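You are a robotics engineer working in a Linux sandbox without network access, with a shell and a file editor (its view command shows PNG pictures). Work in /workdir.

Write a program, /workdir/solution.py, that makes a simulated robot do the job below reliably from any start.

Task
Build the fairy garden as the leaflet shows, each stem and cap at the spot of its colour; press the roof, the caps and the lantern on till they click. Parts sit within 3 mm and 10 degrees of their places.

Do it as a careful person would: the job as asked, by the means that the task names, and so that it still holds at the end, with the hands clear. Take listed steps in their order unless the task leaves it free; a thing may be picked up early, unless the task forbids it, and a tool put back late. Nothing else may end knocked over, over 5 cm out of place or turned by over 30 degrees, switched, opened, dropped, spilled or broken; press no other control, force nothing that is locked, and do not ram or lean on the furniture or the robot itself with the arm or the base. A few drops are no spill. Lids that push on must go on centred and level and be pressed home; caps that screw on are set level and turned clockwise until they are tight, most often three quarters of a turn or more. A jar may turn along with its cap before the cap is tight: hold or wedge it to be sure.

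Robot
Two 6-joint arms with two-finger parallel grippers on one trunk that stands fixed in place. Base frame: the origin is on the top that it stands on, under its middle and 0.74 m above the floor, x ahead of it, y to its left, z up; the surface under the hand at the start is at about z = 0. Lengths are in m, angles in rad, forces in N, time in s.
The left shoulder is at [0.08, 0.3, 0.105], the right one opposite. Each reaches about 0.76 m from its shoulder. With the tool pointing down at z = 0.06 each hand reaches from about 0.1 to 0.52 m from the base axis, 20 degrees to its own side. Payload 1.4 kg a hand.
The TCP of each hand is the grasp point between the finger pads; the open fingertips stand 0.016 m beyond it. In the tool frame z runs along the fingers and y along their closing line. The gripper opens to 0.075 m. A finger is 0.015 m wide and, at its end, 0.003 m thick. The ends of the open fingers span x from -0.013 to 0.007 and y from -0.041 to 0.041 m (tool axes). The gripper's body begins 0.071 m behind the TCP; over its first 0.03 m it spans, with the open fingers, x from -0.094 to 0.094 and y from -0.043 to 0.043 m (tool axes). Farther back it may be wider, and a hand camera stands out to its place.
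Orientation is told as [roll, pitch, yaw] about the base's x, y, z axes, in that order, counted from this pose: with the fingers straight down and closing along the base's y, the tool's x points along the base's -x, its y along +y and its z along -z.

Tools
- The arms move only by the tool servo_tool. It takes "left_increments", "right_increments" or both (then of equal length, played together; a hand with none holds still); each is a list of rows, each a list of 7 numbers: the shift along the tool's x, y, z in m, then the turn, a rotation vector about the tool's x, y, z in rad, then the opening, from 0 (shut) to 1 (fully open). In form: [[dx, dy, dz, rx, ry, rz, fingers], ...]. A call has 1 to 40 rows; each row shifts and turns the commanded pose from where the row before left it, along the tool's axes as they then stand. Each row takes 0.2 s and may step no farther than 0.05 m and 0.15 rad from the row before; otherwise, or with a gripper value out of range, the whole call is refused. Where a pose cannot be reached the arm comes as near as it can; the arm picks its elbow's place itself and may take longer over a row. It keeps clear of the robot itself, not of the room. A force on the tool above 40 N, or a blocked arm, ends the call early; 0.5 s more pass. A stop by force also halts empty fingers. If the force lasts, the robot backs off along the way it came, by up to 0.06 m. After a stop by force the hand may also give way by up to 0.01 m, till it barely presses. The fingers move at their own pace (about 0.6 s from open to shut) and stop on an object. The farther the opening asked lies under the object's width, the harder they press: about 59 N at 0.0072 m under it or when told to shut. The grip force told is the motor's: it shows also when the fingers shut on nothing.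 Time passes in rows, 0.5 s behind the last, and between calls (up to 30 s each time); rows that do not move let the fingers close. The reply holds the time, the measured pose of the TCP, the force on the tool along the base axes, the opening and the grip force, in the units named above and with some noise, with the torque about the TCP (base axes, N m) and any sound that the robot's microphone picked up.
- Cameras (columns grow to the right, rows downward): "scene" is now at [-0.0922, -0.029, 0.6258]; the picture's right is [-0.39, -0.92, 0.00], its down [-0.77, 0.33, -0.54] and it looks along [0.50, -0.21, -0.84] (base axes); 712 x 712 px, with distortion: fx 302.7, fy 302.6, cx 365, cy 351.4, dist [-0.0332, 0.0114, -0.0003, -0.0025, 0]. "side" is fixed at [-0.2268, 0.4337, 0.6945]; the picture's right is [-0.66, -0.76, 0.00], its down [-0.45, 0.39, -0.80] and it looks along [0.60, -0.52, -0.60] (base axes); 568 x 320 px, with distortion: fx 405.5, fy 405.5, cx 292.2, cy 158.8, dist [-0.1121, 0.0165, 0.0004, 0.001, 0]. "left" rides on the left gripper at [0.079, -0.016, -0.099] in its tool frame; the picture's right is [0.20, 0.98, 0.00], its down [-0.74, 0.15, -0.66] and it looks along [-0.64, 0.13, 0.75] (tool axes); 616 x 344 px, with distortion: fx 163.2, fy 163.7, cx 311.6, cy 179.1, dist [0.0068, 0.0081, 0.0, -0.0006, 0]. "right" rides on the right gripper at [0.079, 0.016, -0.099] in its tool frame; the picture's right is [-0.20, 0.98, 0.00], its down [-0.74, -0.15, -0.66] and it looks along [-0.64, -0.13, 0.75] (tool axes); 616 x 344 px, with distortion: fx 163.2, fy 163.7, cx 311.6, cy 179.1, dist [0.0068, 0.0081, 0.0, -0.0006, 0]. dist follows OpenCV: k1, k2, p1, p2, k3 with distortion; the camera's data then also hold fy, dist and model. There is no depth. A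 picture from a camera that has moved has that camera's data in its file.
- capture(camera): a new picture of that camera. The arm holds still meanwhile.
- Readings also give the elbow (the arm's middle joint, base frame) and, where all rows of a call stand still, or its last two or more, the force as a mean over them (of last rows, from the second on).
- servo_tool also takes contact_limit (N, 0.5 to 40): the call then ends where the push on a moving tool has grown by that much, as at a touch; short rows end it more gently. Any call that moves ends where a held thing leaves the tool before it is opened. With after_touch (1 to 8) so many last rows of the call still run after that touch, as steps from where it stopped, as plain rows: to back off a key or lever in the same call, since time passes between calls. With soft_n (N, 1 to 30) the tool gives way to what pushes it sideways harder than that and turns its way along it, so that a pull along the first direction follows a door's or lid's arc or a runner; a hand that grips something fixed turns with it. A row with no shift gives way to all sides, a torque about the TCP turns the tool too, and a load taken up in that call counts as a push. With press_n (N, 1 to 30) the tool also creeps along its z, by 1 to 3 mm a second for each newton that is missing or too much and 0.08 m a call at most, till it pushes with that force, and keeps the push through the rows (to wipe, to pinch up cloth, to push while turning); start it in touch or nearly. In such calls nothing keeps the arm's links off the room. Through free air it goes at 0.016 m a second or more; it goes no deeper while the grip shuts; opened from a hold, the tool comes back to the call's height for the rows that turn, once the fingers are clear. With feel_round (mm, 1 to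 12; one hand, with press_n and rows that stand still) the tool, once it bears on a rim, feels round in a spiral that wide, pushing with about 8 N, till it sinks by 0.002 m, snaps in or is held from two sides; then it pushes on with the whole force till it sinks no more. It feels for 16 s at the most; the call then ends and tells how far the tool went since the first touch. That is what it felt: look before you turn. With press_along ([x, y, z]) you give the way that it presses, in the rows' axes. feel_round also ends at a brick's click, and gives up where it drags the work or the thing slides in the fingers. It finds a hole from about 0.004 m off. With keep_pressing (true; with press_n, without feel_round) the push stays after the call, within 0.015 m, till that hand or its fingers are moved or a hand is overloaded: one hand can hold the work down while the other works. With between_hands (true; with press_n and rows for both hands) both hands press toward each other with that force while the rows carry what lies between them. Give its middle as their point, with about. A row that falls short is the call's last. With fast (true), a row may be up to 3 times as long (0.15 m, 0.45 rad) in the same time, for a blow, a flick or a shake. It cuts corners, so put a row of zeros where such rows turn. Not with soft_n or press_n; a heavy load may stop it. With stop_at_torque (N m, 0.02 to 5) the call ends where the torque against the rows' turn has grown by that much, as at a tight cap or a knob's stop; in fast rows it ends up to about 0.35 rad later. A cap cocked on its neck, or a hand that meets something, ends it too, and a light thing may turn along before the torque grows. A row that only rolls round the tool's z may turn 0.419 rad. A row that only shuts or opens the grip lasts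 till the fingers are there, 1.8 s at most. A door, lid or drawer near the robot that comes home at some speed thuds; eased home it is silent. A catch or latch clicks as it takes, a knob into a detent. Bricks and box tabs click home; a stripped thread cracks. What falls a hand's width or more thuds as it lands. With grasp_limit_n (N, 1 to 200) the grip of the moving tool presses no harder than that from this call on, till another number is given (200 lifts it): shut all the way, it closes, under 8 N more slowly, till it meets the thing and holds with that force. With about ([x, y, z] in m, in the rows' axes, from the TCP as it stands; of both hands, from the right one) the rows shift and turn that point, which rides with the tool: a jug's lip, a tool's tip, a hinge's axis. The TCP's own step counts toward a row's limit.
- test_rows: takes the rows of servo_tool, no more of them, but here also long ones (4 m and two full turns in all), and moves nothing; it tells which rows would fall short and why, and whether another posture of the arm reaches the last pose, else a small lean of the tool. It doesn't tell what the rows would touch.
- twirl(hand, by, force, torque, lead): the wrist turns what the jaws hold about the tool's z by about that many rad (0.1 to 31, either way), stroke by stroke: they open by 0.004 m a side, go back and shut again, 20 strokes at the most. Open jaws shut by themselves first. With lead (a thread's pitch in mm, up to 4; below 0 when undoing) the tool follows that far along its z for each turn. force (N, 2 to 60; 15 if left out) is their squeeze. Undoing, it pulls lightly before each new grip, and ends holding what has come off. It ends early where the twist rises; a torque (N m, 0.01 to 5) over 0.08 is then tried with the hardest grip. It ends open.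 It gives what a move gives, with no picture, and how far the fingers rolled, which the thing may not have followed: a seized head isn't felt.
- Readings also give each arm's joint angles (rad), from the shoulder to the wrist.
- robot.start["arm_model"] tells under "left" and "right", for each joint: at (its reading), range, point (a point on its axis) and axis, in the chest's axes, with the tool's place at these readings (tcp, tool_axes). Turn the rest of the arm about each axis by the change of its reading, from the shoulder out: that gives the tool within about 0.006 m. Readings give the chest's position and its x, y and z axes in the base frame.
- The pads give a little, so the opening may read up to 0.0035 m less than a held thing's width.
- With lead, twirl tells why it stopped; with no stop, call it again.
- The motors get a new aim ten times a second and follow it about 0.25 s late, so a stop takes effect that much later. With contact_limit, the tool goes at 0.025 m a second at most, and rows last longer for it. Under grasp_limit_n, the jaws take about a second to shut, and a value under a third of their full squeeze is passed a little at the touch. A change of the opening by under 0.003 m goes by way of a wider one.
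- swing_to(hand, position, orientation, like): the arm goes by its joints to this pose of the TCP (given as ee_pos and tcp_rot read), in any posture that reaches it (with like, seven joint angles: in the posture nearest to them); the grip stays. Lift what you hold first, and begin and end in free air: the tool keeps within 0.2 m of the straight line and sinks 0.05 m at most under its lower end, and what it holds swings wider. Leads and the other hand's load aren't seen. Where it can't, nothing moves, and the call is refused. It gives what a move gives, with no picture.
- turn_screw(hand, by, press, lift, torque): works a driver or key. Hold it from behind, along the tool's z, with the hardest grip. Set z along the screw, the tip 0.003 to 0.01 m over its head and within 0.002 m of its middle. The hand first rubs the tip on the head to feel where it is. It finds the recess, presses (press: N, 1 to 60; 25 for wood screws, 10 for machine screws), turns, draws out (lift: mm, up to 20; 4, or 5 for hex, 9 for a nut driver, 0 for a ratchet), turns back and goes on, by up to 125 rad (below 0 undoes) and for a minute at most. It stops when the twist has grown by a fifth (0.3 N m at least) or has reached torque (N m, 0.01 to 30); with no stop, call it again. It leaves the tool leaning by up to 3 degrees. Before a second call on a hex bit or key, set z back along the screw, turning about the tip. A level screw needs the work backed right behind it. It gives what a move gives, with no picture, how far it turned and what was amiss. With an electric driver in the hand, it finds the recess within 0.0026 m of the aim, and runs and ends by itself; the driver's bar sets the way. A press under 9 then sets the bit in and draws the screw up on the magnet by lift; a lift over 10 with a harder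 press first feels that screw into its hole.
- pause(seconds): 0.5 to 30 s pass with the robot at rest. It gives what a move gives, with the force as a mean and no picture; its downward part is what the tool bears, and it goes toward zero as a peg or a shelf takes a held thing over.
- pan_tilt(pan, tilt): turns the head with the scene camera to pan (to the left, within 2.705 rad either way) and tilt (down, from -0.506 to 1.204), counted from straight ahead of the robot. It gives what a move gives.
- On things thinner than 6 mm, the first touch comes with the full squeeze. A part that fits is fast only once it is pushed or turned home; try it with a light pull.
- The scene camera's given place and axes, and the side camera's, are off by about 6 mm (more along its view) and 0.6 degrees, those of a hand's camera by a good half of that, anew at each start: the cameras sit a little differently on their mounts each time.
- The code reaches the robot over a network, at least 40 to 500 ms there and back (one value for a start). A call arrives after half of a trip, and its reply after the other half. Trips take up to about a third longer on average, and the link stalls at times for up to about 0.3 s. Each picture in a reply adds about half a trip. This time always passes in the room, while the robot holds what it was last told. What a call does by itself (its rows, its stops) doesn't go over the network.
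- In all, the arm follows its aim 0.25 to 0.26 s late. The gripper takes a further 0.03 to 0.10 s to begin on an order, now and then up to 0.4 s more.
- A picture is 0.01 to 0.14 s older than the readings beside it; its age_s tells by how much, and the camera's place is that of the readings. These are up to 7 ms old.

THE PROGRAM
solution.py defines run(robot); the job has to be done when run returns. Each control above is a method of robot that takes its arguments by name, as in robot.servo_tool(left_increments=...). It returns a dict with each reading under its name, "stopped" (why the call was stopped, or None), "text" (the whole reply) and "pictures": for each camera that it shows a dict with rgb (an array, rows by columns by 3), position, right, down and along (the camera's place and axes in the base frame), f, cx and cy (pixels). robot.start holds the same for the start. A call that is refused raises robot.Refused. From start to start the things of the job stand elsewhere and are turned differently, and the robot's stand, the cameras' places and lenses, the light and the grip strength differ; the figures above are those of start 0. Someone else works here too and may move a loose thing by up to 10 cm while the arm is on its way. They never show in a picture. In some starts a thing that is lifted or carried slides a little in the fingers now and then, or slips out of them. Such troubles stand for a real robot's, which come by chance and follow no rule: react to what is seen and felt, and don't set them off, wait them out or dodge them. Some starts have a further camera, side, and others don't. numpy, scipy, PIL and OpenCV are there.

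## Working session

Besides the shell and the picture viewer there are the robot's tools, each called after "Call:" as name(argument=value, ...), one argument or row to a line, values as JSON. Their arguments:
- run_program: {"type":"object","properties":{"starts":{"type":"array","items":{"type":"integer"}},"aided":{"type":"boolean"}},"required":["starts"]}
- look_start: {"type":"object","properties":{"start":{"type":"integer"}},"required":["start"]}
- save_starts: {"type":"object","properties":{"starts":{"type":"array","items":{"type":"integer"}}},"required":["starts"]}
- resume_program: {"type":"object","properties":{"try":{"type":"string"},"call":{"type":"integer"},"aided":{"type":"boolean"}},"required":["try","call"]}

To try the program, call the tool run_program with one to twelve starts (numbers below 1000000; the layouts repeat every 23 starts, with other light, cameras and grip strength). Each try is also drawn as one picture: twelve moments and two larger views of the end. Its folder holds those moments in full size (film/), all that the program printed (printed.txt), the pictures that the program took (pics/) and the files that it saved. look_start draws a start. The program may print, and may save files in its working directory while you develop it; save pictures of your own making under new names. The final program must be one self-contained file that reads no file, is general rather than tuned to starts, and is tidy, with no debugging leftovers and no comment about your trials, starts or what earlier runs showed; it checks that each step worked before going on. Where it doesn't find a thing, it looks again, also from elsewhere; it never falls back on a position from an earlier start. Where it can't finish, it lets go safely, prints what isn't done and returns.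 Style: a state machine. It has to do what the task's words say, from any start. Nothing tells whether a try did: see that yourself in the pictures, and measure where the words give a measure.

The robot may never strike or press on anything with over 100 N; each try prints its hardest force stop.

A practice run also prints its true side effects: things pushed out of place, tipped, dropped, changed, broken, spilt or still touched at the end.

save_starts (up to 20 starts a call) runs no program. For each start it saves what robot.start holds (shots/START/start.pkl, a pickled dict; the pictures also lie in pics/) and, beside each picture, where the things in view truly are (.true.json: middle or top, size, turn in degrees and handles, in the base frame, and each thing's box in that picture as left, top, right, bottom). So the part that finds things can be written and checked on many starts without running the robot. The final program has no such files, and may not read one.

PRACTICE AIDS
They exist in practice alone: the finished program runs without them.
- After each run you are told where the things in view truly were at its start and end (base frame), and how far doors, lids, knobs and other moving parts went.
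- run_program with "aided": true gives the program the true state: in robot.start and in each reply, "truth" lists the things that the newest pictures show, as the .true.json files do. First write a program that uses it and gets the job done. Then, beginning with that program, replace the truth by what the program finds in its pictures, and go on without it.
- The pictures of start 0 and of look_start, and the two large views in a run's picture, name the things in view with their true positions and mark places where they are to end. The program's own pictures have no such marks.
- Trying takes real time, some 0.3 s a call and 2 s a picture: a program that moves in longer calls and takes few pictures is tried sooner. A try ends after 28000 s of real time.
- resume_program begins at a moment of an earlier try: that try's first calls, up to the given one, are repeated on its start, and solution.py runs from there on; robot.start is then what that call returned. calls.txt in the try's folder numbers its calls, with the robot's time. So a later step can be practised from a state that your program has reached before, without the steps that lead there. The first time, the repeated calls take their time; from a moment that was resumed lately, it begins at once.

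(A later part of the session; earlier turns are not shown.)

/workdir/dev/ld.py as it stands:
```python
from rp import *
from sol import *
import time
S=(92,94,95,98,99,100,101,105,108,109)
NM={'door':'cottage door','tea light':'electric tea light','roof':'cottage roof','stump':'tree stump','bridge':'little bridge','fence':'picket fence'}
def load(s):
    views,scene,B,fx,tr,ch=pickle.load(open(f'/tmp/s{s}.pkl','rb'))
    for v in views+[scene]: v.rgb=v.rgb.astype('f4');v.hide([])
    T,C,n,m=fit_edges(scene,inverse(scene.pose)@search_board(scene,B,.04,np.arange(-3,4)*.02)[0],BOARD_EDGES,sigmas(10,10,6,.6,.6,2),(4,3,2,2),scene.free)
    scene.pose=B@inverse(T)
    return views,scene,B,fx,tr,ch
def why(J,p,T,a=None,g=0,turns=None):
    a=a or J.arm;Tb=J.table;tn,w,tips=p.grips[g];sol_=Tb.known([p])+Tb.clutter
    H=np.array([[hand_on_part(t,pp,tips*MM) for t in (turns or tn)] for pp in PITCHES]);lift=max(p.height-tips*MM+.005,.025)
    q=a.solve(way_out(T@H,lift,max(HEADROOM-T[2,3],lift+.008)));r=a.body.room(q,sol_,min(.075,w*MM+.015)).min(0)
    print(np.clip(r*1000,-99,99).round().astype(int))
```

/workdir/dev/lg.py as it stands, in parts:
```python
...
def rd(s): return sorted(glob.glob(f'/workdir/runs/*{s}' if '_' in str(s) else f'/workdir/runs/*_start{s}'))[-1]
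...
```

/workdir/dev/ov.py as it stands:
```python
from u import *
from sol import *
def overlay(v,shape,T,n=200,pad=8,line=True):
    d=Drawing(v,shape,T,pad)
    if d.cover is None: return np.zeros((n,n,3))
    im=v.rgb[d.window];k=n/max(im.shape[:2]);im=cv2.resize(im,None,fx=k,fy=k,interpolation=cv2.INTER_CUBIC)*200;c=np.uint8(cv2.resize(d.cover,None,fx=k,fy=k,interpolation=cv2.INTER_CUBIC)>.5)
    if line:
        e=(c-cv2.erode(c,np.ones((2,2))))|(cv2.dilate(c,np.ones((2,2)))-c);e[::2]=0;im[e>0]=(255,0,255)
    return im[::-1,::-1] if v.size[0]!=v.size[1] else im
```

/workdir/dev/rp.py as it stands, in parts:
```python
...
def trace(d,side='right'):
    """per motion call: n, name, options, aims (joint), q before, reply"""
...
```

```bash
cd /workdir; cat src/50_arm.py src/55_grip.py src/60_table.py
```

```text
# ---------------------------------------------------------------- moving a soft arm

EVEN = np.diag([1, 1, 0.6, 0.035, 0.035, 0.035])


class Trouble(Exception):
    """A step didn't work out."""


class Arm:
    """Drives one arm by joint angles, making up for the friction in its joints."""

    DRAG = np.array([0.006, 0.017, 0.012, 0.010, 0.014, 0.014])
    STICK = np.array([0.009, 0.022, 0.020, 0.018, 0.019, 0.018])
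    DROOP = np.array([0.0, 0.004, 0.002, 0.0, 0.0, 0.0])
    STIFFNESS = np.array([80, 80, 80, 10, 10, 10])
    PLAY = 0.0015

    def __init__(self, robot, side):
        self.robot, self.side = robot, side
        self.chain = Chain(side, robot.start["arm_model"][side]["range"])
        self.body = Body(self.chain)
        self.q, self.lag = None, np.zeros(6)
        self.read(robot.start)
        self.aim, self.grip = None, FULL_OPENING
        self.stick = np.tile(self.STICK, (2, 1))
        self.lens = View(robot.start["pictures"][side])
        self.white = self.lens.white
        self.chain.mount = inverse(self.chain.forward(self.q)) @ self.lens.told
        self.hand = inverse(self.chain.mount)
        self.mark_hand(self.lens)
        self.sightings, self.calibrated = [], False

    def read(self, reply):
        """Takes in a reply; the joint angles are sharpened by the finer reading of the tool's pose."""
        q = np.delete(reply[self.side + "_joint angles"], 2)
        told = tool_pose(reply[self.side + "_ee_pos"], *reply[self.side + "_tcp_rot"])
        T = self.chain.forward(q)
        weights = np.array([6, 6, 6, 1, 1, 1])
        gap = np.r_[told[:3, 3] - T[:3, 3], rotvec(told[:3, :3] @ T[:3, :3].T)] * weights
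        J = self.chain.jacobian(q) * weights[:, None]
        self.moved_to(q + np.linalg.solve(J.T @ J + np.eye(6), J.T @ gap))
        self.opening = reply[self.side + "_opening"]
        self.force = np.array(reply[self.side + "_contact_force"])
        self.reply = reply

    def moved_to(self, q):
        if self.q is not None:
            self.lag = np.clip(self.lag + (q - self.q) / self.PLAY, -1, 1)
        self.q = q

    def tool(self, q=None):
        """Where the fingers truly are, now or at the joint angles q."""
        return (self.chain.camera(self.q, self.lag) if q is None else self.chain.camera(q)) @ self.hand

    def solve(self, T):
        """Joint angles that truly bring the fingers to T (one pose or many); NaN out of reach."""
        q = self.chain.backward(T)
        for _ in range(3):
            known = np.nan_to_num(q)
            q = self.chain.backward(T @ inverse(self.tool(known)) @ self.chain.forward(known)) + 0 * q[..., 1:2]
        return q

    def anchor(self):
        """Gives the arm a known aim where it stands, since rows count from the last aim."""
        q = np.clip(self.q - self.DROOP, self.chain.low + 0.03, self.chain.high - 0.03)
        T = self.chain.forward(q)
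        angles = Rotation.from_matrix(T[:3, :3] @ TOOL_DOWN).as_euler("xyz")
        self.read(self.robot.swing_to(hand=self.side, position=T[:3, 3].tolist(), orientation=angles.tolist(),
                                      like=np.insert(q, 2, 0).tolist()))
        self.aim = T

    def rows(self, aims):
        """The rows that lead through joint aims, and the pose at which they end."""
        if self.aim is None:
            self.anchor()
        rows, last = [], self.aim
        for q in aims:
            T = self.chain.forward(np.clip(q - self.DROOP, self.chain.low + 0.01, self.chain.high - 0.01))
            whole = between(last, T)
            for left in range(int(max(norm(whole[:3]) / 0.049, norm(whole[3:]) / 0.148)) + 1, 0, -1):
                row = between(last, T) / left
                rows.append(row.tolist() + [self.grip / FULL_OPENING])
                last = last @ step(row)
            last = T
        return rows, last

    def play(self, rows, **options):
        """Raises Trouble where the arm stops early."""
        for first in range(0, len(rows), 40):
            self.read(self.robot.servo_tool(**{self.side + "_increments": rows[first:first + 40]}, **options))
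            if self.reply["stopped"] or "out of reach" in self.reply["text"]:
                self.aim = None
                raise Trouble(self.reply["stopped"] or "out of reach")

    def send(self, aims, **options):
        rows, self.aim = self.rows(aims)
        self.play(rows, **options)

    def can_follow(self, path):
        return "fall short" not in self.robot.test_rows(**{self.side + "_increments": self.rows(path)[0]})["text"]

    def follow(self, path, **options):
        """Runs through joint angles, each joint's aim leading it by its friction."""
        aims, last, lead = [], self.q, np.zeros(6)
        for q in path:
            lead = np.clip(lead + (q - last) / 0.004, -1, 1)
            aims.append(q + lead * self.DRAG)
            last = q
        if len(path) > 3:
            self.moved_to(path[-3])
        self.send(aims + [aims[-1], aims[-1], last], **options)

    def line(self, T, pace=0.015):
        """Joint angles along the straight way to T."""
        first = self.tool()
        whole = between(first, T)
        count = int(max(norm(whole[:3]) / pace, norm(whole[3:]) / 0.12)) + 1
        path = self.solve(np.array([first @ step(whole * (i + 1) / count) for i in range(count)]))
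        if self.chain.margin(path).min() < 0:
            raise Trouble("out of reach")
        return list(path)

    def sweep(self, goal, start=None):
        """Joint angles along the straight way in joint space."""
        start = self.q if start is None else start
        tools = self.chain.forward(np.linspace(start, goal, 9))
        steps = np.array([between(a, b) for a, b in zip(tools, tools[1:])])
        count = int(8 * max(norm(steps[:, :3]).max() / 0.04, norm(steps[:, 3:]).max() / 0.13)) + 1
        return list(np.linspace(start, goal, count + 1)[1:])

    def arc(self, point):
        """How a point of the tool moves while the shoulder alone lowers it by one unit, and the shoulder's turn for that."""
        way = self.chain.jacobian(self.q, point)[:3, 1]
        return way / -way[2], np.eye(6)[1] / -way[2]

    def settle(self, T, tolerance, point=(0.0, 0.0, 0.0), weights=EVEN, rounds=6):
        """Nudges the joints by short pulses until a point of the tool is where T puts it. Returns their number."""
        for turn in range(rounds):
            now = self.tool()
            gap = weights @ np.r_[apply(T, point) - apply(now, point), rotvec(T[:3, :3] @ now[:3, :3].T)]
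            if norm(gap) < tolerance:
                return turn
            J = weights @ self.chain.jacobian(self.q, point)
            used, wanted = [], np.zeros(6)
            while len(used) < 6 and norm(gap - J @ wanted) > 0.6 * tolerance:
                trials = [used + [j] for j in range(6) if j not in used]
                fits = [np.linalg.lstsq(J[:, trial], gap, rcond=None)[0] for trial in trials]
                best = np.argmin([norm(gap - J[:, trial] @ fit) for trial, fit in zip(trials, fits)])
                used = trials[best]
                wanted[used] = fits[best]
            way = np.sign(wanted)
            wanted += abs(way) * (way - self.lag) * self.PLAY
            index, before, size = ((way > 0).astype(int), np.arange(6)), self.q, abs(wanted)
            pulse = before + way * (np.minimum(1.2 * size, 0.002 + size) + self.stick[index])
            self.send([pulse, pulse, before + wanted])
            LOG("pulse", gap=gap, wanted=wanted, pulse=pulse - before, got=self.q - before, q=before)  #dev
            self.stick[index] += np.clip(0.5 * (size - way * (self.q - before)), -0.003, 0.003)
        return rounds

        self.grip = float(opening)
        self.play(self.rows([self.q] * (self.aim is None))[0] + [[0] * 6 + [self.grip / FULL_OPENING]] * 3)

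    def picture(self):
        """A new view of the hand camera, with what the hand hides marked in it."""
        view = View(self.robot.capture(camera=self.side)["pictures"][self.side], self.white)
        self.white = view.white
        self.moved_to(self.chain.backward(view.told @ inverse(self.chain.mount)))
        view.q, view.lag = self.q, self.lag
        view.pose = self.chain.camera(self.q, self.lag)
        self.mark_hand(view)
        return view

    def mark_hand(self, view):
        hand = Drawing(view, hand_shape(self.opening), view.pose @ self.hand, 3, fine=1)
        view.bare[hand.window] = cv2.erode(hand.depth, np.ones((5, 5)))
        view.hide([])


# ---------------------------------------------------------------- choosing a grip

PITCHES = np.arange(0.6, -0.91, -0.15)
GAPS = np.array([0.011, 0.0075, 0.005])
FINGERTIPS = np.array([(-6, 0, 16), (6, 0, 16)]) * MM
HEADROOM = 0.078


def hand_on_part(turn, pitch, tips):
    """The tool's pose in a part's frame, with the fingertips at the height `tips`."""
    T = flat(0, 0, np.radians(turn)) @ tool_pose(0, 0, pitch) @ shift(0.001, 0, -0.01)
    return shift(z=tips - apply(T, FINGERTIPS)[:, 2].min()) @ T


def way_out(tools, lift, rise):
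    """Three poses from low to high: straight up by `lift`, then on up to `rise`, backwards if the tool leans far."""
    back = -tools[..., :3, 2]
    way = np.array([tools] * 3)
    way[1:, ..., 2, 3] += lift
    way[2, ..., :3, 3] += (rise - lift) * np.where(back[..., 2:] < 0.87, back / np.maximum(back[..., 2:], 0.5), UP)
    return way


class Reach:
    """How well an arm can bring its fingers down to each of many poses, round a part of some width."""

    def __init__(self, arm, tools, width, lift, rise, solids):
        self.lift, self.rise = lift, rise
        q = arm.solve(way_out(tools, lift, rise))
        margin = arm.chain.margin(q).min(0)
        wrist = abs(np.nan_to_num(q[0]) - arm.chain.ZERO) @ [0, 0, 0, 0, 4, 0.5]
        self.room, self.opening = np.full(margin.shape, -1.0), np.zeros(margin.shape)
        for gap in GAPS:
            q[:, (margin < 0.04) | (self.room > gap - 0.0025)] = np.nan
            opening = min(width + 2 * gap, FULL_OPENING)
            room = np.minimum(arm.body.room(q, solids, opening, enough=0.012).min(0), gap - 0.002)
            self.opening[room > self.room] = opening
            self.room = np.maximum(self.room, room)
        self.score = np.where(self.room > 0.001, -24 / (self.room / MM + 1.5) - wrist - 0.1 / np.maximum(margin, 0.04), -np.inf)

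    def berth(self, *index):
        return Berth(self.opening[index], self.lift, self.rise, self.room[index])


class Berth:
    """How the hand comes down to a part, or goes up from it."""

    def __init__(self, opening, lift, rise, room):
        self.opening, self.lift, self.rise, self.room = opening, lift, rise, room

    def way(self, tool):
        return way_out(tool, self.lift, self.rise)


class Grip:
    """A way to take a part up and set it down: the tool's pose on it, and the turn it is given at its goal."""

    def __init__(self, arm, hold, roll, width, pick, place, score, key):
        self.arm, self.hold, self.roll, self.width = arm, hold, roll, width
        self.pick, self.place, self.score, self.key = pick, place, score, key


def find_grips(arm, part, goal, solids):
    """The grips by which the arm can bring the part from where it stands to the goal."""
    grips = []
    for number, (turns, width, tips) in enumerate(part.grips):
        width, tips = width * MM, tips * MM
        holds = np.array([[hand_on_part(turn, pitch, tips) for turn in turns] for pitch in PITCHES])
        lift = max(part.height - tips + 0.005, 0.025)
        pick, place = (Reach(arm, T @ holds, width, lift, max(HEADROOM - T[2, 3], lift + 0.008), solids) for T in (part.pose, goal))
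        for i, j in np.argwhere(np.isfinite(pick.score)):
            rolls = np.array(turns) - turns[j]
            scores = np.where(rolls % max(part.period, 1) == 0, place.score[i], -np.inf)
            k = scores.argmax()
            if np.isfinite(scores[k]):
                grips.append(Grip(arm, holds[i, j], flat(0, 0, np.radians(rolls[k])), width, pick.berth(i, j), place.berth(i, k),
                                  pick.score[i, j] + scores[k] - 3 * abs(PITCHES[i] + 0.15) - 3 * number,
                                  np.array([9 * arm.chain.sign + 3 * number, 2 * PITCHES[i], np.radians(turns[j])])))
    return grips

# ---------------------------------------------------------------- what is known of the table

class Table:
    """The garden base, the parts and the obstacles round them."""

    def __init__(self):
        self.parts = kit()
        self.board = self.rack = None
        self.fixtures, self.clutter = {}, []

    def find_board(self, view):
        """Finds the garden base in a view from the head; all round it counts as taken until it has been looked at."""
        board, score = search_board(view, flat(0.3, -0.1, -np.pi / 2), 0.4, np.radians(np.arange(-44, 45, 4)))
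        if score > 0.35:
            self.board = board
            self.clutter = [Solid(shift(0.4), 0.4, 1, 0, 0.045)] + [
                Solid(board @ shift(side * 0.7), half, 0.6, 0, top) for side in (-1, 1) for half, top in ((0.55, 0.07), (0.35, 0.12))]
        return score > 0.35

    def find_fixtures(self, view, with_leaflet=True):
        wall, leaflet = find_wall(view, self.board), find_leaflet(view, self.board) if with_leaflet else None
        if wall is not None:
            self.fixtures["wall"] = Solid(wall @ shift(y=-0.2), 1, 0.208, 0, 1)
        if leaflet is not None:
            self.fixtures["leaflet"] = Solid(leaflet @ LEAFLET_LEAN @ shift(0.1), 0.205, 0.215, 0, 0.006, -0.2)

    def register(self, view):
        """Sets a view from the head right, by the garden base in it."""
        board, _ = search_board(view, self.board, 0.04, np.arange(-3, 4) * 0.02)
        T, _, matched, _ = fit_edges(view, inverse(view.pose) @ board, BOARD_EDGES, sigmas(10, 10, 6, 0.6, 0.6, 2), (4, 3, 2, 2), view.free)
        if matched > 60:
            view.pose = self.board @ inverse(T)

    def move_board(self, board):
        self.board = levelled(board)
        for part in self.parts:
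            if part.seat is not None:
                part.pose = self.board @ part.seat

    def seat(self, part):
        """Where a part belongs on the garden base, given where the part under it has come to stand."""
        if part.on is None:
            return part.goal
        return shift(*apply(part.on.seat @ inverse(part.on.goal), part.goal[:3, 3]))

    def known(self, without=()):
        """The solids of everything that has been recognised."""
        solids = [*ROBOT_BODY, *self.fixtures.values(), Solid(self.board, *BOARD_HALF * MM, 0, LAWN * MM)]
        solids += [] if self.rack is None else [Solid(self.rack, *RACK_HALF, 0, RACK_TOP)]
        return solids + [solid for part in self.parts if part.pose is not None and part not in without
                         for solid in part.solids(part.pose)]

    def sight(self, view, reach=0.0):
        """The garden base's pose as a view shows it, or None; with `reach` it is sought that far round its place."""
        board = self.board
        if reach:
            board, _ = search_board(view, board, reach, np.arange(-3, 3.1) * reach)
        T, spread, matched, shown = fit_edges(view, inverse(view.pose) @ board, BOARD_EDGES,
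                                              sigmas(10, 10, 10, 3, 3, 3) if reach else sigmas(3, 3, 1, 0.3, 0.3, 1),
                                              (8, 8, 4, 2, 2) if reach else (5, 2, 2), view.free)
        return view.pose @ T if matched > max(60, 0.6 * shown) and np.trace(spread[:3, :3]) < MM ** 2 else None

    def unhide(self, view, part=None):
        """Marks in a view what all the parts but one hide."""
        view.hide([apply(each.pose, each.cloud) for each in self.parts if each.pose is not None and each is not part] + POST)

    @staticmethod
    def worth(view, part, T):
        """How well a view shows a part at T, from 0 to about 1."""
        points = apply(inverse(view.pose) @ T, part.cloud)
        away = norm(points.mean(0))
        shown = (sample(view.depth, view.pixels(points)) > points[:, 2].clip(0.03)).mean()
        return shown ** 2 * view.focal[0] / 800 / max(away, 0.2) * np.sqrt(view.pose[2, 3] / away)

    def match(self, part, views, T):
        """Fits a part that stands about at T to the views that show it best: its pose and how well it fits."""
        views = sorted(views, key=lambda view: self.worth(view, part, T))[-3:]
        spread = sigmas(10, 10, 0.5 * (len(views) > 1), 0, 0, 12 if part.flat_sided else 0)
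        for slacks in ((5, 3, 2, 1) if part.radius > 0.02 else (3, 2, 1), (1, 1, 0)):
            fitted, quality, _ = fit_shape(views, part.shape, T, spread, slacks, floor=self.floor(T))
            T = levelled(fitted, T[2, 3])
            if quality < 0.05:
                break
        return T, quality / part.usual_fit

    def match_turn(self, part, views, T):
        """Turns a part that is round but for its windows till they are where the views show them."""
        span = {"upper storey": 60, "lantern": 30}.get(part.name, 180)
        middle = -np.pi / 2 if part.turn_known is None else yaw_of(T)
        poses = [flat(*T[:2, 3], middle + turn, T[2, 3]) for turn in np.radians(np.arange(-span, span, 6))]
        costs = [sum(np.subtract(*compare(view, part.shape, each, 0)[2:]) for view in views) for each in poses]
        part.turn_known = True
        return fit_shape(views, part.shape, poses[np.argmin(costs)], sigmas(1, 1, 0, 0, 0, 5), (1, 0, 0))[0]

    def review(self, view, place):
        """Brings the loose parts round a place up to date; those that have gone from their places are lost."""
        for part in self.parts:
            if part.pose is not None and part.seat is None and norm(part.pose[:3, 3] - place) < 0.16:
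                self.unhide(view, part)
                if self.worth(view, part, part.pose) > 0.3:
                    T, quality = self.match(part, [view], part.pose)
                    if quality < 0.55:
                        T, quality = max([(T, quality)] + [self.match(part, [view], shift(*side) @ part.pose) for side in 0.007 * circle(6)],
                                         key=lambda each: each[1])
                    LOG("review", name=part.name, quality=quality, old=part.pose, T=T, worth=self.worth(view, part, part.pose))  #dev
                    part.pose = T if quality > 0.5 else part.pose if quality > 0.3 else None

    def floor(self, T):
        """The height under which a part that stands at T is hidden in a slot."""
        return RACK_TOP if 0.003 < T[2, 3] < 0.008 else LAWN * MM if 0.008 < T[2, 3] < 0.017 else -1.0

    def find_parts(self, views):
        """Seeks the parts whose places aren't known, the surest first."""
        for view in views:
            self.unhide(view)
        search = Search(views, self.board)
        if self.rack is None:
            self.rack = search.rack()
        trays = [solid for solid in search.strangers(search.clear_of(self.known(), 0.016)) if solid.half[:2].min() > 0.06]
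        self.found = []  #dev
        for least, count in ((0.8, 3), (0.65, 6), (0.5, 10)):
            for view in views:
                self.unhide(view)
            search.weigh()
            allowed, found = search.clear_of(self.known() + trays[:len(trays) * (least > 0.5)], 0.006), []
            for part in {part.name: part for part in self.parts if part.pose is None}.values():
                yaws = np.radians([-90, -60, -120, 0] if part.flat_sided else [-90])
                sides = np.r_[[(0, 0)], 0.006 * circle(4)][:1 if least > 0.7 or part.flat_sided else 5]
                guesses = [flat(*place[:2] + side, yaw) for place in search.candidates(part, allowed, count) for yaw in yaws for side in sides]
                if part.racked and self.rack is not None:
                    guesses = [self.rack @ shift(x, y, RACK_FLOOR) for y in RACK_SLOTS for x in (-0.003, 0.003)]
                matches = [self.match(part, views, T) for T in guesses]
                found += [(quality, part.name, T) for T, quality in matches]
            self.found += found  #dev
            for quality, name, T in sorted(found, key=lambda each: -each[0]):
                part = next((part for part in self.parts if part.name == name and part.pose is None), None)
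                taken = [norm(other.pose[:3, 3] - T[:3, 3]) < 0.02 for other in self.parts if other.pose is not None]
                if part and quality > least and not any(taken):
                    part.pose = T
                    part.quality = quality  #dev
        self.clutter = search.strangers(search.clear_of(self.known(), 0.016) & search.clear_of(ROBOT_BODY, 0.05))
```

```bash
cd /workdir; cat src/70_job.py; cat build.sh; cat dev/rec.py
```

```text
# ---------------------------------------------------------------- the job

class Job:
    """The state machine: each state is a method that returns the next one."""

    def __init__(self, robot):
        self.robot = robot
        self.table = Table()
        self.arms = [Arm(robot, "right"), Arm(robot, "left")]
        self.views, self.surveyed = [], False
        self.part = self.grip = self.held = None

    # ------------------------------------------------------------ helpers

    def solids(self, arm, without=()):
        other, = (each for each in self.arms if each is not arm)
        middles, radii = other.body.balls(other.q, other.opening)
        return self.table.known(without) + self.table.clutter + [
            Solid(shift(*middle), 0, 0, radius, radius, -radius) for middle, radius in zip(middles[0], radii) if radius > 0.018]

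    def travel(self, arm, goal, load=None, without=()):
        wanted = 0.012 if arm.calibrated else 0.025
        solids = self.solids(arm, without) + [Solid(shift(), 2, 2, 0, HEADROOM - 0.012)]
        way = arm.body.route(arm.q, goal, solids, max(arm.opening, arm.grip), load, wanted)
        if way is None:
            raise Trouble("no free way")
        path = []
        for a, b in zip([arm.q] + way, way):
            path += path[-1:] + arm.sweep(b, a)
        arm.follow(path)

    def tuck(self, arm, swings):
        """Folds an arm and swings it to the first of these angles where it has room."""
        postures = np.array([(swing, -0.5, 1.95, 1.35, np.pi / 2, 0) for swing in swings])
        self.travel(arm, postures[arm.body.room(postures, self.solids(arm), FULL_OPENING, enough=0.03).round(3).argmax()])

    def overview(self, picture=None):
        """A view from the head, with what the arms hide marked in it."""
        view = View(picture or self.robot.capture(camera="scene")["pictures"]["scene"])
        for arm in self.arms:
            middles, radii = arm.body.balls(arm.q, arm.opening)
            middles, radii = np.r_[middles[0], arm.chain.points[:2]], np.r_[radii, 0.05, 0.055]
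            for middle, radius in zip(apply(inverse(view.pose), middles), radii + 0.01):
                cv2.circle(view.bare, np.int32(view.pixels(middle)), int(view.focal[0] * radius / max(middle[2], 0.1)), 0.1, -1)
        view.hide([])
        return view

    def postures(self, arm, places):
        """Free postures with the fingers at these places, turned at random."""
        turns = arm.body.random.uniform((-0.3, -0.7, -1.7), (0.3, 0.25, 1.7), (len(places), 3))
        swings = np.arctan2(places[:, 1] - arm.chain.foot[1], places[:, 0] - arm.chain.foot[0])
        q = arm.solve(np.array([flat(*place[:2], swing, place[2]) @ tool_pose(0, roll, pitch) @ flat(0, 0, spin)
                                for place, swing, (roll, pitch, spin) in zip(places, swings, turns)]))
        q = q[arm.chain.margin(q) > 0.06]
        return q[arm.body.room(q, self.solids(arm), FULL_OPENING) > 0.025]

    def look(self, arm, posture):
        """Takes a picture from a posture, and lets it improve the arm's calibration."""
        self.travel(arm, posture)
        view = arm.picture()
        self.table.unhide(view)
        board = self.table.sight(view, 0.04)
        if board is not None:
            seen = inverse(board) @ view.pose
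            arm.sightings.append((view.q, view.lag, seen, 0))
            arm.chain.calibrate(arm.sightings, self.table.board)
            arm.hand = inverse(arm.chain.mount @ step(arm.chain.errors[21:]))
            board = levelled(arm.chain.camera(view.q, view.lag) @ inverse(seen))
            if self.surveyed:
                arm.chain.frame = self.table.board @ inverse(board) @ arm.chain.frame
            else:
                self.table.board = board
        view.pose = arm.chain.camera(view.q, view.lag)
        return view

    def best_views(self, arm, cells, count):
        """Postures from which the hand camera sees these places on the table well."""
        places = arm.body.random.choice(cells, 1200) + arm.body.random.uniform((-0.15, -0.15, 0.1), (0.1, 0.15, 0.2), (1200, 3))
        q = self.postures(arm, places)
        points = carry(inverse(arm.chain.camera(q)), cells)
        values = sample(arm.lens.free, arm.lens.pixels(points)) * np.clip((0.45 - norm(points)) / 0.2, 0, 1)
        need, chosen = np.ones(len(cells)), []
        for _ in range(min(count, len(q))):
            chosen.append((values @ need).argmax())
            need *= 1 - 0.7 * values[chosen[-1]]
            values[chosen[-1]] = 0
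        return sorted(q[chosen], key=lambda posture: posture[0])

    def use(self, arm):
        if arm is not self.arm:
            self.tuck(self.arm, self.arm.chain.sign * self.arm.chain.sign * np.arange(-1.1, 0.5, 0.1))
            self.arm = arm

    def load(self):
        """Balls that fill the held part."""
        points = apply(self.held, self.part.cloud)
        points = points[np.unique((points / 0.012).round(), axis=0, return_index=True)[1]]
        return np.c_[points, np.full(len(points), 0.004)]

    def go_down(self, berth, tool):
        """Lowers the hand along a berth's way."""
        arm = self.arm
        low, middle, _ = berth.way(tool)
        arm.follow(arm.line(middle))
        arm.settle(middle, np.clip(berth.room / 2, 0.001, 0.003), weights=EVEN * [1, 1, 0.3, 1, 1, 1], rounds=3)
        arm.follow(arm.line(low, 0.006))

    def go_up(self, berth):
        arm = self.arm
        _, middle, high = berth.way(arm.tool())
        arm.follow(arm.line(middle, 0.007))
        arm.follow(arm.line(high))

    def sight_board(self):
        """A new view, and the garden base as it lies to the hand just now."""
        view = self.arm.picture()
        if self.held is not None:
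            self.part.pose = view.pose @ self.arm.hand @ self.held
        self.table.unhide(view)
        board = self.table.sight(view)
        if board is None:
            board = self.table.sight(view, 0.12)
            if board is not None:
                self.table.move_board(board)
                self.table.unhide(view)
                board = self.table.sight(view)
        LOG("sight", board=board, old=self.table.board)  #dev
        if board is None:
            return view, self.table.board
        self.table.move_board(board)
        return view, board

    # ------------------------------------------------------------ states

    def find_room(self):
        view = self.overview(self.robot.start["pictures"]["scene"])
        if not self.table.find_board(view):
            raise Trouble("no garden base")
        self.table.find_fixtures(view, with_leaflet=False)
        self.tuck(self.arms[1], [-1.0])
        self.tuck(self.arm, np.arange(-1.1, 0.5, 0.1))
        self.scene = self.overview()
        self.table.find_board(self.scene)
        self.table.find_fixtures(self.scene)
        return self.calibrate

    def calibrate(self):
        arm = self.arm
        q = self.postures(arm, apply(self.table.board, arm.body.random.uniform((-0.12, -0.06, 0.095), (0.12, 0.08, 0.17), (900, 3))))
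        cameras = inverse(arm.chain.camera(q)) @ self.table.board
        shown = sample(arm.lens.free, arm.lens.pixels(carry(cameras, BOARD_EDGES[0][::9]))).mean(1)
        chosen, q = [q[shown.argmax()]], q[shown >= np.median(shown)]
        for _ in range(6):
            chosen.append(q[norm((q[:, None] - chosen) * [1, 1, 1, 1, 1, 0.5]).min(1).argmax()])
        self.views = [self.look(arm, posture) for posture in chosen[:1] + sorted(chosen[1:], key=lambda each: each[5])]
        arm.calibrated = True
        return self.choose if self.surveyed else self.survey

    def survey(self):
        arm, table = self.arm, self.table
        table.register(self.scene)
        table.find_fixtures(self.scene)
        x, y = np.mgrid[0.08:0.6:0.03, -0.38:0.39:0.03].reshape(2, -1)
        cells = np.c_[x, y + table.board[1, 3], 0 * x]
        cells = cells[(abs(apply(inverse(table.board), cells)[:, :2]) > BOARD_HALF * MM).any(1)]
        self.views += [self.look(arm, posture) for posture in self.best_views(arm, cells, 7)]
        for view in self.views:
            view.pose = arm.chain.camera(view.q, view.lag)
        overviews = [self.scene, self.overview()]
        for view in overviews:
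            table.register(view)
        table.find_fixtures(overviews[0])
        table.find_fixtures(overviews[1], with_leaflet=False)
        table.find_parts(self.views + overviews)
        self.views, self.scene, self.surveyed = [], None, True
        return self.choose

    def choose(self):
        waiting = [part for part in self.table.parts
                   if not part.done and len(part.failures) < 2 and (part.on is None or part.on.done)]
        if not waiting:
            return self.finish
        self.part = waiting[0]
        return self.seek if self.part.pose is None else self.approach

    def seek(self):
        view = self.overview()
        self.table.unhide(view)
        self.table.register(view)
        self.table.find_parts([view, self.arm.picture()])
        if self.part.pose is None:
            raise Trouble("not found")
        return self.approach

    def approach(self):
        part, table = self.part, self.table
        goal, solids = table.board @ table.seat(part), table.known([part]) + table.clutter
        grips = [grip for arm in self.arms for grip in find_grips(arm, part, goal, solids)]
        if not grips:
            raise Trouble("no grip")
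        self.grip = grip = max(grips, key=lambda each: each.score - 3 * (not each.arm.calibrated) - (each.arm is not self.arm))
        self.use(grip.arm)
        arm = self.arm
        if not arm.calibrated:
            return self.calibrate
        LOG("grip", name=part.name, score=grip.score, key=grip.key, rooms=(grip.pick.room, grip.place.room))  #dev
        arm.grip = grip.pick.opening
        self.travel(arm, arm.solve(grip.pick.way(part.pose @ grip.hold)[2]))
        before, view = part.pose, arm.picture()
        table.review(view, before[:3, 3])
        if part.pose is None:
            return self.seek
        if part.period and not part.flat_sided:
            table.unhide(view, part)
            part.pose = table.match_turn(part, [view], part.pose)
        change = between(before, part.pose)
        self.views = [view]
        return self.approach if norm(change[:3]) > 0.008 or abs(change[5]) > 0.15 else self.grasp

    def grasp(self):
        part, table, grip, arm = self.part, self.table, self.grip, self.arm
        self.go_down(grip.pick, part.pose @ grip.hold)
        arm.settle(part.pose @ grip.hold, 0.0008)
        arm.set_grip(0)
        view = arm.picture()
        table.unhide(view, part)
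        T, quality, spread = fit_shape([view], part.shape, part.pose, sigmas(2, 2, 0.1, 0.3, 0.3, 3 * bool(part.period)),
                                       (2, 1, 0, 0, 0), floor=table.floor(part.pose))
        LOG("grasp", name=part.name, quality=quality, T=T, old=part.pose, tool=arm.tool(), hold=grip.hold, opening=arm.opening, spread=spread)  #dev
        if not -0.005 < arm.opening - grip.width < 0.005 or arm.opening < 0.001:
            raise Trouble("not gripped")
        self.held = inverse(arm.tool()) @ T
        self.go_up(grip.pick)
        return self.carry

    def carry(self):
        part, table, grip, arm = self.part, self.table, self.grip, self.arm
        tool = table.board @ table.seat(part) @ grip.roll @ inverse(self.held)
        self.travel(arm, arm.solve(grip.place.way(tool)[2]), self.load(), [part])
        view, board = self.sight_board()
        tool = board @ table.seat(part) @ grip.roll @ inverse(self.held)
        middle = grip.place.way(tool)[1]
        arm.follow(arm.line(middle))
        arm.settle(middle, 0.0015, weights=EVEN * [1, 1, 0.3, 1, 1, 1], rounds=3)
        self.sight_board()
        arm.follow(arm.line(shift(z=part.lead + HOVER) @ tool, 0.005))
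        self.probes = 0
        return self.insert

    def insert(self):
        part, table, grip, arm = self.part, self.table, self.grip, self.arm
        foot = self.held[:3, 3]
        way, turn = arm.arc(foot)
        weights = np.diag([1, 1, 0.15, 0.012, 0.012, 0.025 if part.flat_sided else 0.008])
        weights[:2, 2] = way[:2]
        for _ in range(4):
            view, board = self.sight_board()
            table.unhide(view, part)
            T, quality, spread = fit_shape([view], part.shape, part.pose, sigmas(1, 1, 0.1, 0.3, 0.3, 2 * bool(part.period)), (1, 0, 0))
            mouth = shift(*SPIRAL[self.probes]) @ board @ table.seat(part) @ grip.roll @ shift(z=part.lead)
            LOG("hover", name=part.name, quality=quality, T=T, old=part.pose, mouth=mouth, board=board)  #dev
            if not arm.settle(shift(*-HOVER * way) @ mouth @ inverse(self.held), 0.00035, foot, weights, 3):
                break
        height = apply(arm.tool(), foot)[2] - mouth[2, 3]
        aims = [arm.q + turn * depth + arm.DRAG * np.sign(turn) for depth in np.linspace(0, height + 0.005, 7)]
        arm.send(aims + aims[-1:])
        sunk = mouth[2, 3] - apply(arm.tool(), foot)[2]
        LOG("probe", name=part.name, sunk=sunk, n=self.probes, at=arm.tool() @ self.held, mouth=mouth, force=arm.force)  #dev
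        self.sight_board()  #dev
        self.mouth = mouth
        if sunk > 0.0025:
            return self.seat
        self.probes += 1
        arm.follow([arm.q - turn * (HOVER + sunk) * share for share in (0.5, 1)])
        if self.probes == len(SPIRAL):
            raise Trouble("doesn't go in")
        return self.insert

    def seat(self):
        part, arm = self.part, self.arm
        foot = self.held[:3, 3]
        left = apply(arm.tool(), foot)[2] - self.mouth[2, 3] + part.lead
        arm.follow(arm.line(shift(z=-left) @ arm.tool(), 0.002))
        for force in (5, 10, 15, 20, 25, 30)[:6 if part.clicks else 2]:
            torque = arm.chain.jacobian(arm.q, foot)[2] * -force
            push = arm.q + torque / arm.STIFFNESS
            arm.send([push, push])
            LOG("press", name=part.name, asked=force, force=arm.force, at=arm.tool() @ self.held, mouth=self.mouth, text=arm.reply["text"])  #dev
            if "click" in arm.reply["text"]:
                break
        self.sight_board()  #dev
        arm.send([arm.q, arm.q])
        return self.release

    def release(self):
        part, table, grip, arm = self.part, self.table, self.grip, self.arm
        arm.set_grip(grip.place.opening)
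        self.held = None
        part.seat = table.seat(part) @ grip.roll
        part.pose = table.board @ part.seat
        self.go_up(grip.place)
        view, board = self.sight_board()
        table.unhide(view, part)
        T, quality, spread = fit_shape([view], part.shape, board @ part.seat, sigmas(2, 2, 0.1, 0.3, 0.3, 3 * bool(part.period)),
                                       (2, 1, 0, 0), floor=table.floor(part.pose))
        LOG("verify", name=part.name, quality=quality, T=inverse(board) @ T, old=part.seat)  #dev
        part.seat = inverse(board) @ T @ inverse(grip.roll)
        part.done = True
        return self.choose

    def recover(self):
        arm = self.arm
        if self.held is not None:
            self.go_up(self.grip.place)
            self.travel(arm, arm.solve(tool_pose([0.2, arm.chain.foot[1], 0.12])))
        arm.set_grip(FULL_OPENING)
        if self.held is not None:
            self.part.failures += [1, 1]
            self.part.pose = self.held = None
        if arm.tool()[2, 3] < 0.09:
            arm.follow(arm.line(shift(z=0.095 - arm.tool()[2, 3]) @ arm.tool()))
        return self.choose

    def finish(self):
        for part in self.table.parts:
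            if not part.done:
                print("not done:", part.name)
        return None


HOVER = 0.003
SPIRAL = np.r_[[(0, 0)], 0.0009 * circle(6), 0.0018 * circle(6, 0.5)]


def run(robot):
    job = Job(robot)
    state = job.find_room
    while state:
        LOG("state", state=state.__name__, name=job.part and job.part.name)  #dev
        try:
            state = state()
        except Trouble as trouble:
            print(job.part and job.part.name, state.__name__, trouble)
            job.part.failures.append(0)
            state = job.recover if state != job.recover else job.finish
#!/bin/bash
# ./build.sh            -> final solution.py (lines ending in #dev are dropped);  ./build.sh tail.py -> with a development tail
cd /workdir; (cat src/*.py; echo; echo "def LOG(*a, **k): pass") > dev/sol.py
if [ $# = 0 ]; then cat src/*.py | grep -v '#dev$' > solution.py; else cp dev/sol.py solution.py; fi
for t in "$@"; do echo >> solution.py; cat dev/$t >> solution.py; done
# dev tail: records every call (without pixels) so that a try can be replayed offline
import pickle as _pk,time as _tm,traceback as _tb
_run=run
class Recorder:
    def __init__(s,robot):
        s.r=robot;s.start=robot.start;s.Refused=robot.Refused;s.f=open('rec.pkl','wb');s.n=0;s.put('start',{},robot.start)
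    def put(s,name,kw,r):
        r=dict(r);r['pictures']={k:{a:b for a,b in p.items() if a!='rgb'} for k,p in (r.get('pictures') or {}).items()}
        _pk.dump((s.n,name,kw,r),s.f);s.f.flush();s.n+=1
    def __getattr__(s,name):
        def f(**kw):
            r=getattr(s.r,name)(**kw);s.put(name,kw,r);return r
        return f
def LOG(tag,**k): _pk.dump(dict(k,tag=tag,call=_R.n-1),_L);_L.flush()
def run(robot):
    globals()['_L']=open('log.pkl','wb')
    t=_tm.process_time();R=Recorder(robot);globals()['_R']=R
    try: _run(R)
    except Exception: print(_tb.format_exc()[-700:])
    print('cpu %.0f calls %d'%(_tm.process_time()-t,R.n))
```

```bash
cd /workdir; ls runs | tail -30; cat dev/ilc.py; cat dev/rp.py; cat dev/lg.py; ls dev
```

```text
007_start0
007_start3
008_start0
008_start19
008_start4
009_start19
010_start19
010_start42
010_start65
011_start13
011_start9
012_start100
012_start101
012_start105
012_start108
012_start109
012_start92
012_start94
012_start95
012_start98
012_start99
013_start3
014_start1
014_start11
014_start19
014_start4
014_start92
014_start94
015_start1
015_start4
def _run(robot):
    a=Arm(robot,'right');rng=np.random.default_rng(1)
    a.follow(a.sweep(np.array([a.q[0],-.3,1.8,1.3,np.pi/2,0])))
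    a.follow(a.sweep(np.array([0.1,-.3,1.8,1.3,np.pi/2,0])))
    q0=a.solve(tool_pose([.33,-.25,.11],0,-.15,.2));a.follow(a.sweep(q0))
    s=np.array([1,1,1,-1,1,1]);D=a.DRAG
    V={'A':lambda q,b:[q+b-s*(D+.012)]*2+[q+b+s*D]*3+[q],
       'B':lambda q,b:[q+b-s*(D+.018)]*2+[q+b+s*(D-.008),q+b+s*D,q+b+s*D,q],
       'C':lambda q,b:[q+b+s*(D*k+e)*w for k,e,w in((1,.02,-1),(1,.014,1),(1,.01,-1),(1,.007,1),(1,.004,-1),(1,.002,1))]+[q]}
    for name,f in V.items():
        a.anchor();b=np.zeros(6)
        for i in range(8): a.send(f(q0,b));LOG('rep',v=name,e=a.q-q0,raw=np.delete(a.reply['right_joint angles'],2)-q0)
        for t in range(4):
            q=q0+rng.normal(0,.005,6)
            for i in range(4):
                a.send(f(q,b));LOG('ilc',v=name,e=a.q-q,x=(a.chain.forward(a.q)-a.chain.forward(q))[:3,3]);b=b-.8*(a.q-q)
    def tau():
        r=robot.pause(seconds=2.);return a.chain.jacobian(a.q).T@np.r_[r['right_contact_force'],r['right_moment']]
    for size,n,m in((.15,36,2),(.004,36,2),(.004,2,25)):
        a.anchor();t0=tau()
        for i in range(m): a.send([q0+rng.uniform(-1,1,6)*size*[.5,.1,.1,.3,.5,.5] for _ in range(n)]+[q0])
        a.send([a.q]);t1=tau();a.anchor();LOG('drift',v=(size,n,m),t=np.array([t0,t1,tau()]))
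# offline: replay of a recorded try, and an ideal fake robot
from u import *
import sol,os
def records(d):
    f=open(d+'/rec.pkl','rb');out=[]
    while 1:
        try: out.append(pickle.load(f))
        except Exception: return out
class End(BaseException): pass
class Replay:
    class Refused(Exception): pass
    def __init__(s,d,stop=None,strict=False):
        s.strict=strict
        s.d=d;s.rec=records(d);s.n=0;s.stop=stop;s.files={c:sorted(glob.glob(f'{d}/pics/*_{c}.png'),key=lambda f:int(f.split('/')[-1].split('_')[0])) for c in('left','right','scene','side')};s.start=s.next('start')
    def next(s,name):
        if s.n>=len(s.rec) or s.n==s.stop: raise End()
        n,nm,kw,r=s.rec[s.n]
        if nm!=name:
            if s.strict: print('diverged at',n,nm,name);raise End()
            if name!='capture': return s.lastr
            s.n+=1;return s.next(name)
        if 'clock' in r and 'left_opening' in r: s.lastr=r
        s.n+=1;r=dict(r);r['pictures']={c:dict(p,rgb=cv2.imread(s.files[c].pop(0))[...,::-1]) for c,p in r['pictures'].items()};return r
    def __getattr__(s,name): return lambda **kw:s.next(name)
class Fake:
    class Refused(Exception): pass
    def __init__(s,k):
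        s.start=start(k);s.r=dict(s.start,stopped=None,text='');s.ch={h:sol.Chain(h,s.start['arm_model'][h]['range']) for h in('left','right')}
        s.T={h:s.ch[h].forward(np.delete(s.start[h+'_joint angles'],2)) for h in s.ch};s.M={h:sol.inverse(s.T[h])@sol.View(s.start['pictures'][h]).told for h in s.ch};s.t=0
    def rep(s):
        for h,T in s.T.items():
            s.r[h+'_joint angles']=np.insert(s.ch[h].backward(T),2,0);s.r[h+'_ee_pos']=T[:3,3];s.r[h+'_tcp_rot']=Rot.from_matrix(T[:3,:3]@sol.TOOL_DOWN).as_euler('xyz')
        return dict(s.r)
    def swing_to(s,hand,position,orientation,like): s.T[hand]=sol.tool_pose(position,*orientation);return s.rep()
    def servo_tool(s,**kw):
        for h in s.T:
            for r in kw.get(h+'_increments',[]): s.T[h]=s.T[h]@sol.step(np.array(r[:6]));s.t+=.2
        s.t+=.8;return s.rep()
    def capture(s,camera):
        p=dict(s.start['pictures'][camera])
        if camera in s.T: C=s.T[camera]@s.M[camera];p.update(position=C[:3,3],right=C[:3,0],down=C[:3,1],along=C[:3,2],rgb=p['rgb']*0+128)
        return dict(pictures={camera:p})
def trace(d,side='right'):
    """per motion call: n, name, options, aims (joint), q before, reply"""
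    rec=records(d);ch=sol.Chain(side,rec[0][3]['arm_model'][side]['range']);out=[];T=None;q0=None
    for n,nm,kw,r in rec:
        if side+'_joint angles' not in r: continue
        q=np.delete(r[side+'_joint angles'],2)
        if nm=='swing_to' and kw['hand']==side: T=sol.tool_pose(kw['position'],*kw['orientation'])
        if nm=='servo_tool' and side+'_increments' in kw:
            A=[]
            for row in kw[side+'_increments']: T=T@sol.step(np.array(row[:6]));A.append(ch.backward(T))
            out.append(dict(n=n,kw=kw,aims=np.array(A),q0=q0,q=q,r=r,tau=ch.jacobian(q).T@np.r_[r[side+'_contact_force'],r[side+'_moment']]))
        q0=q
    return out,ch
from ld import *
import sys,re
def log(d):
    f=open(d+'/log.pkl','rb');out=[]
    while 1:
        try: out.append(pickle.load(f))
        except Exception: return out
def mm(A,B):
    v=between(A,B);return '(%.1f %.1f %.1f|%.1f %.1f %.1f)'%(*v[:3]*1000,*np.degrees(v[3:]))
def rd(s): return sorted(glob.glob(f'/workdir/runs/*{s}' if '_' in str(s) else f'/workdir/runs/*_start{s}'))[-1]
def show(d,only=None):
    out='';name=None
    for e in log(d):
        t=e['tag']
        if t=='state': name=e['name']
        if only and not any(o in str(name) for o in only): continue
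        if t=='grip': out+=f"\n{e['call']} {e['name']} s{e['score']:.0f} k{e['key'][0]:.0f} p{e['key'][1]/2:.2f} t{np.degrees(e['key'][2]):.0f}"
        if t=='review' and (e['quality']<.5 or norm(e['T'][:3,3]-e['old'][:3,3])>.004): out+=f" [rev {e['name']} q{e['quality']:.2f} {norm(e['T'][:3,3]-e['old'][:3,3])*1000:.0f}mm]"
        if t=='grasp': out+=f" G q{e['quality']:.2f} o{e['opening']*1000:.1f} P:"
        if t=='probe': out+=f" {e['sunk']*1000:.1f}"
        if t=='press': out+=f" F{e['force'][2]:.0f}/{(e['mouth'][2,3]-e['at'][2,3])*1000:.1f}"+('C' if 'snap' in e['text'] else '')
        if t=='verify': out+=f" V q{e['quality']:.2f}"+mm(e['old'],e['T'])
    print(d[-12:],out)
def replay(d,hook,stop=None,own=True):
    """runs the try's own program on its recording; hook(tag,data,locals,call)"""
    import types
    m=types.ModuleType('m');src=open(d+'/solution.py' if own else '/workdir/dev/sol.py').read().split('# dev tail')[0];exec(compile(src,'m','exec'),m.__dict__)
    R=Replay(d,stop,strict=True);m.print=lambda *a:None
    m.LOG=lambda tag,**k:hook(tag,k,sys._getframe(1).f_locals,R.n-1)
    try: m.run(R)
    except End: pass
from ov import overlay
def label(im,t):
    im=np.ascontiguousarray(np.clip(im,0,255).astype('u1'));cv2.putText(im,str(t),(2,12),0,.42,(255,255,0));return im
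if __name__=='__main__':
    for s in sys.argv[1].split(','): show(rd(s),sys.argv[2:])
__pycache__
a.png
an11.py
an11b.py
ba.py
ba0.pkl
ba2.py
ba3.pkl
ba3.py
bgeo.py
cal0.pkl
cal3.pkl
fing.py
fing2.py
frame.pkl
ilc.py
kfit.py
kfit2.py
kfit3.py
kin.py
kit.json
kit0.py
ld.py
leaf.py
leaf2.py
lg.py
lv.pkl
m0.png
m1.png
m2.png
m3.png
mk12.py
mkds.py
mont.py
orb19.pkl
orb42.pkl
orb65.pkl
orbit.py
ov.py
plot.py
prep.py
probe.py
prof.py
rec.py
rp.py
sf2.py
shapefit.py
show.py
sol.py
t1.py
t10.py
t11.py
t12.py
t13.py
t14.py
t15.py
t16.py
t17.py
t18.py
t19.py
t2.py
t20.py
t21.py
t22.py
t3.py
t4.py
t5.py
t6.py
t7.py
t8.py
t9.py
t_cal.py
t_fit.py
t_hand.py
t_psf.py
t_reg.py
t_reg2.py
tab.py
tab.txt
u.py
v1.py
```

```bash
cd /workdir/dev; export OMP_NUM_THREADS=1 OPENBLAS_NUM_THREADS=1; cat > t23.py <<'E'
from lg import *
from rp import trace
np.set_printoptions(precision=1,suppress=True,linewidth=160)
K=np.array([80,80,80,10,10,10])
for s in ('014_start94','014_start4','015_start1'):
    tr,ch=trace(rd(s))
    d=np.array([t['q']-t['tau']/K-t['aims'][-1] for t in tr])*1000
    d=d[np.isfinite(d).all(1)]
    print(s,len(d))
    for lag in (1,2,4,8,16,32):
        print(lag,1.48*np.median(abs(d[lag:]-d[:-lag]),0))
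    print(d[:14])
print(tr[5]['r']['text'])
E
python t23.py
```

```text
014_start94 676
1 [ 4.1  8.1 11.2 61.4 14.9  7.2]
2 [ 4.4  8.8 11.3 63.9 16.7  7. ]
4 [ 4.6  8.6 12.1 73.3 16.7  7.7]
8 [ 4.8  8.9 12.6 74.2 18.3  8.5]
16 [ 5.1  9.2 13.3 73.3 19.   8.7]
32 [ 4.5  9.5 13.6 77.4 18.4  8.9]
[[  -9.6    0.8    2.5  -22.8    3.6  -13.1]
 [   0.5   -2.3   18.4   18.2  -30.2    1.5]
 [  -1.4    0.5    8.4   59.7  -14.2   14.4]
 [  -5.9  -18.1  -10.1 -116.1   40.6  -24.7]
 [  -6.1   -8.3   -1.6  -14.7  -45.4    1.7]
 [   4.9    8.8    2.3   16.8   18.7   -9.4]
 [  -0.1   -1.    -4.   -77.5  -28.     5.2]
 [ -20.9   -1.9    0.8  -14.2  -27.8  -11.8]
 [  -1.   -32.6   -7.7 -235.8  -12.6   28.2]
 [   1.    -7.9    0.8   -7.7  -17.9    2.3]
 [  -5.4   -6.7   -3.3  -25.2  -26.2   -2.2]
 [   3.3  -19.1    6.9 -100.5   -5.7   -7.3]
 [  -2.1  -27.3  -12.9 -201.1   -1.4  -16.5]
 [   4.9  -10.9  -16.4 -106.1   22.4  -19. ]]
014_start4 1077
1 [ 4.1  7.7 11.  64.4 15.8  7.9]
2 [ 4.7  8.4 12.4 73.9 16.1  8.5]
4 [ 4.6  9.3 12.7 77.8 15.9  8.6]
8 [ 4.7  9.5 12.4 75.1 18.   8.6]
16 [ 5.1  9.7 14.  83.4 18.   9. ]
32 [ 5.3  9.9 13.  79.9 18.8  9.7]
[[  10.2   -1.3   -8.8  -32.3  -15.9   13.5]
 [  -5.5   -0.1   -0.8   25.1  -11.3    6.7]
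 [  -5.9   -5.7    1.2  -23.9   10.3   -8.7]
 [   0.7   -1.9   -8.8    8.3  -23.6    4.4]
 [   1.8    1.1    0.7  -19.1   18.6    3.7]
 [  -5.5   -1.7   -4.8  -49.6  -12.6    9.7]
 [  -6.    -4.9   -5.2  -13.4   21.5   -5.4]
 [   1.4   -0.2   -3.8  -46.    -9.9    4.3]
 [   3.8   -3.3    2.3  -33.1    6.5   -3.1]
 [   3.4   -1.5   -3.   -10.5   -8.5    5.6]
 [  -2.7  -11.3    0.8  -68.2   -1.7   -1.9]
 [   6.3   15.4   24.1  102.    -1.4   10.2]
 [  -7.     3.8   -7.2   33.1    4.6  -13.7]
 [   2.2  -14.2  -30.7 -168.5    6.   -30.2]]
015_start1 109
1 [ 3.1  4.3  5.2 41.8 13.7  5.1]
2 [ 3.6  4.5  7.1 40.8 11.3  5.1]
4 [ 3.7  5.2  6.6 41.7 13.9  6.4]
8 [ 3.3  6.   7.6 35.8 14.5  6.6]
16 [ 4.1  7.1  9.3 63.6 15.4  6.2]
32 [ 5.1 10.1 13.  85.3 15.4  6.7]
[[  0.6  -2.2   2.7  -9.9  -7.2  -2. ]
 [ -1.2   1.2   0.9 -20.1   0.5   2.3]
 [ -4.2  -1.7  -2.8 -24.3   6.3  -5.7]
 [  2.6  -1.4   1.6  24.7 -18.    5.2]
 [ -1.5  -0.1  -7.1 -22.8  -0.8  -2.4]
 [ -5.9   0.9  -2.9   9.   18.3  -6.3]
 [ -2.6  -1.2  -4.7   3.7   5.7  -1.4]
 [  2.4  -1.7  -2.8   9.5 -25.3   2.8]
 [ -2.2  -0.1  -4.1 -12.1   2.6   3.9]
 [  4.2   2.   -7.3  -3.5 -16.8   1.6]
 [  2.1  -2.8  -5.4 -37.1  -3.4   0.8]
 [  1.1  -1.1   2.   22.4  -7.6   2.8]
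 [  0.1   7.5   4.   26.   -2.8   0.6]
 [  1.7   1.6   5.2   3.  -12.5   2.9]]
clock: 15.9
left_ee_pos: [0.3995, 0.2931, 0.1127]
left_tcp_rot: [-0.014, 0.003, 0.007]
left_contact_force: [-0.1, 0.3, -0.4]
left_moment: [0.01, 0.01, 0.01]
left_opening: 0.075
left_grasp_force: 0.0
left_joint angles: [0.01, 0.44, 0.0, 1.335, 1.37, 1.557, 0.019]
left_elbow: [0.1918, 0.2992, 0.3441]
right_ee_pos: [0.3298, -0.2508, 0.1114]
right_tcp_rot: [-0.002, -0.15, 0.197]
right_contact_force: [0.0, 1.2, -0.4]
right_moment: [-0.02, 0.03, -0.03]
right_opening: 0.075
right_grasp_force: 0.0
right_joint angles: [0.182, 0.038, 0.0, 1.826, 1.129, 1.569, -0.014]
right_elbow: [0.089, -0.295, 0.3689]
right joints allow a turn about the tool's z of: [2.094, -2.094]
chest position: [-0.0001, -0.0002, 0.105]
chest axes: [[1.0, 0.0, 0.0], [0.0, 1.0, 0.0], [0.0, 0.0, 1.0]]
head pan, tilt: [-0.506, 0.848]
```

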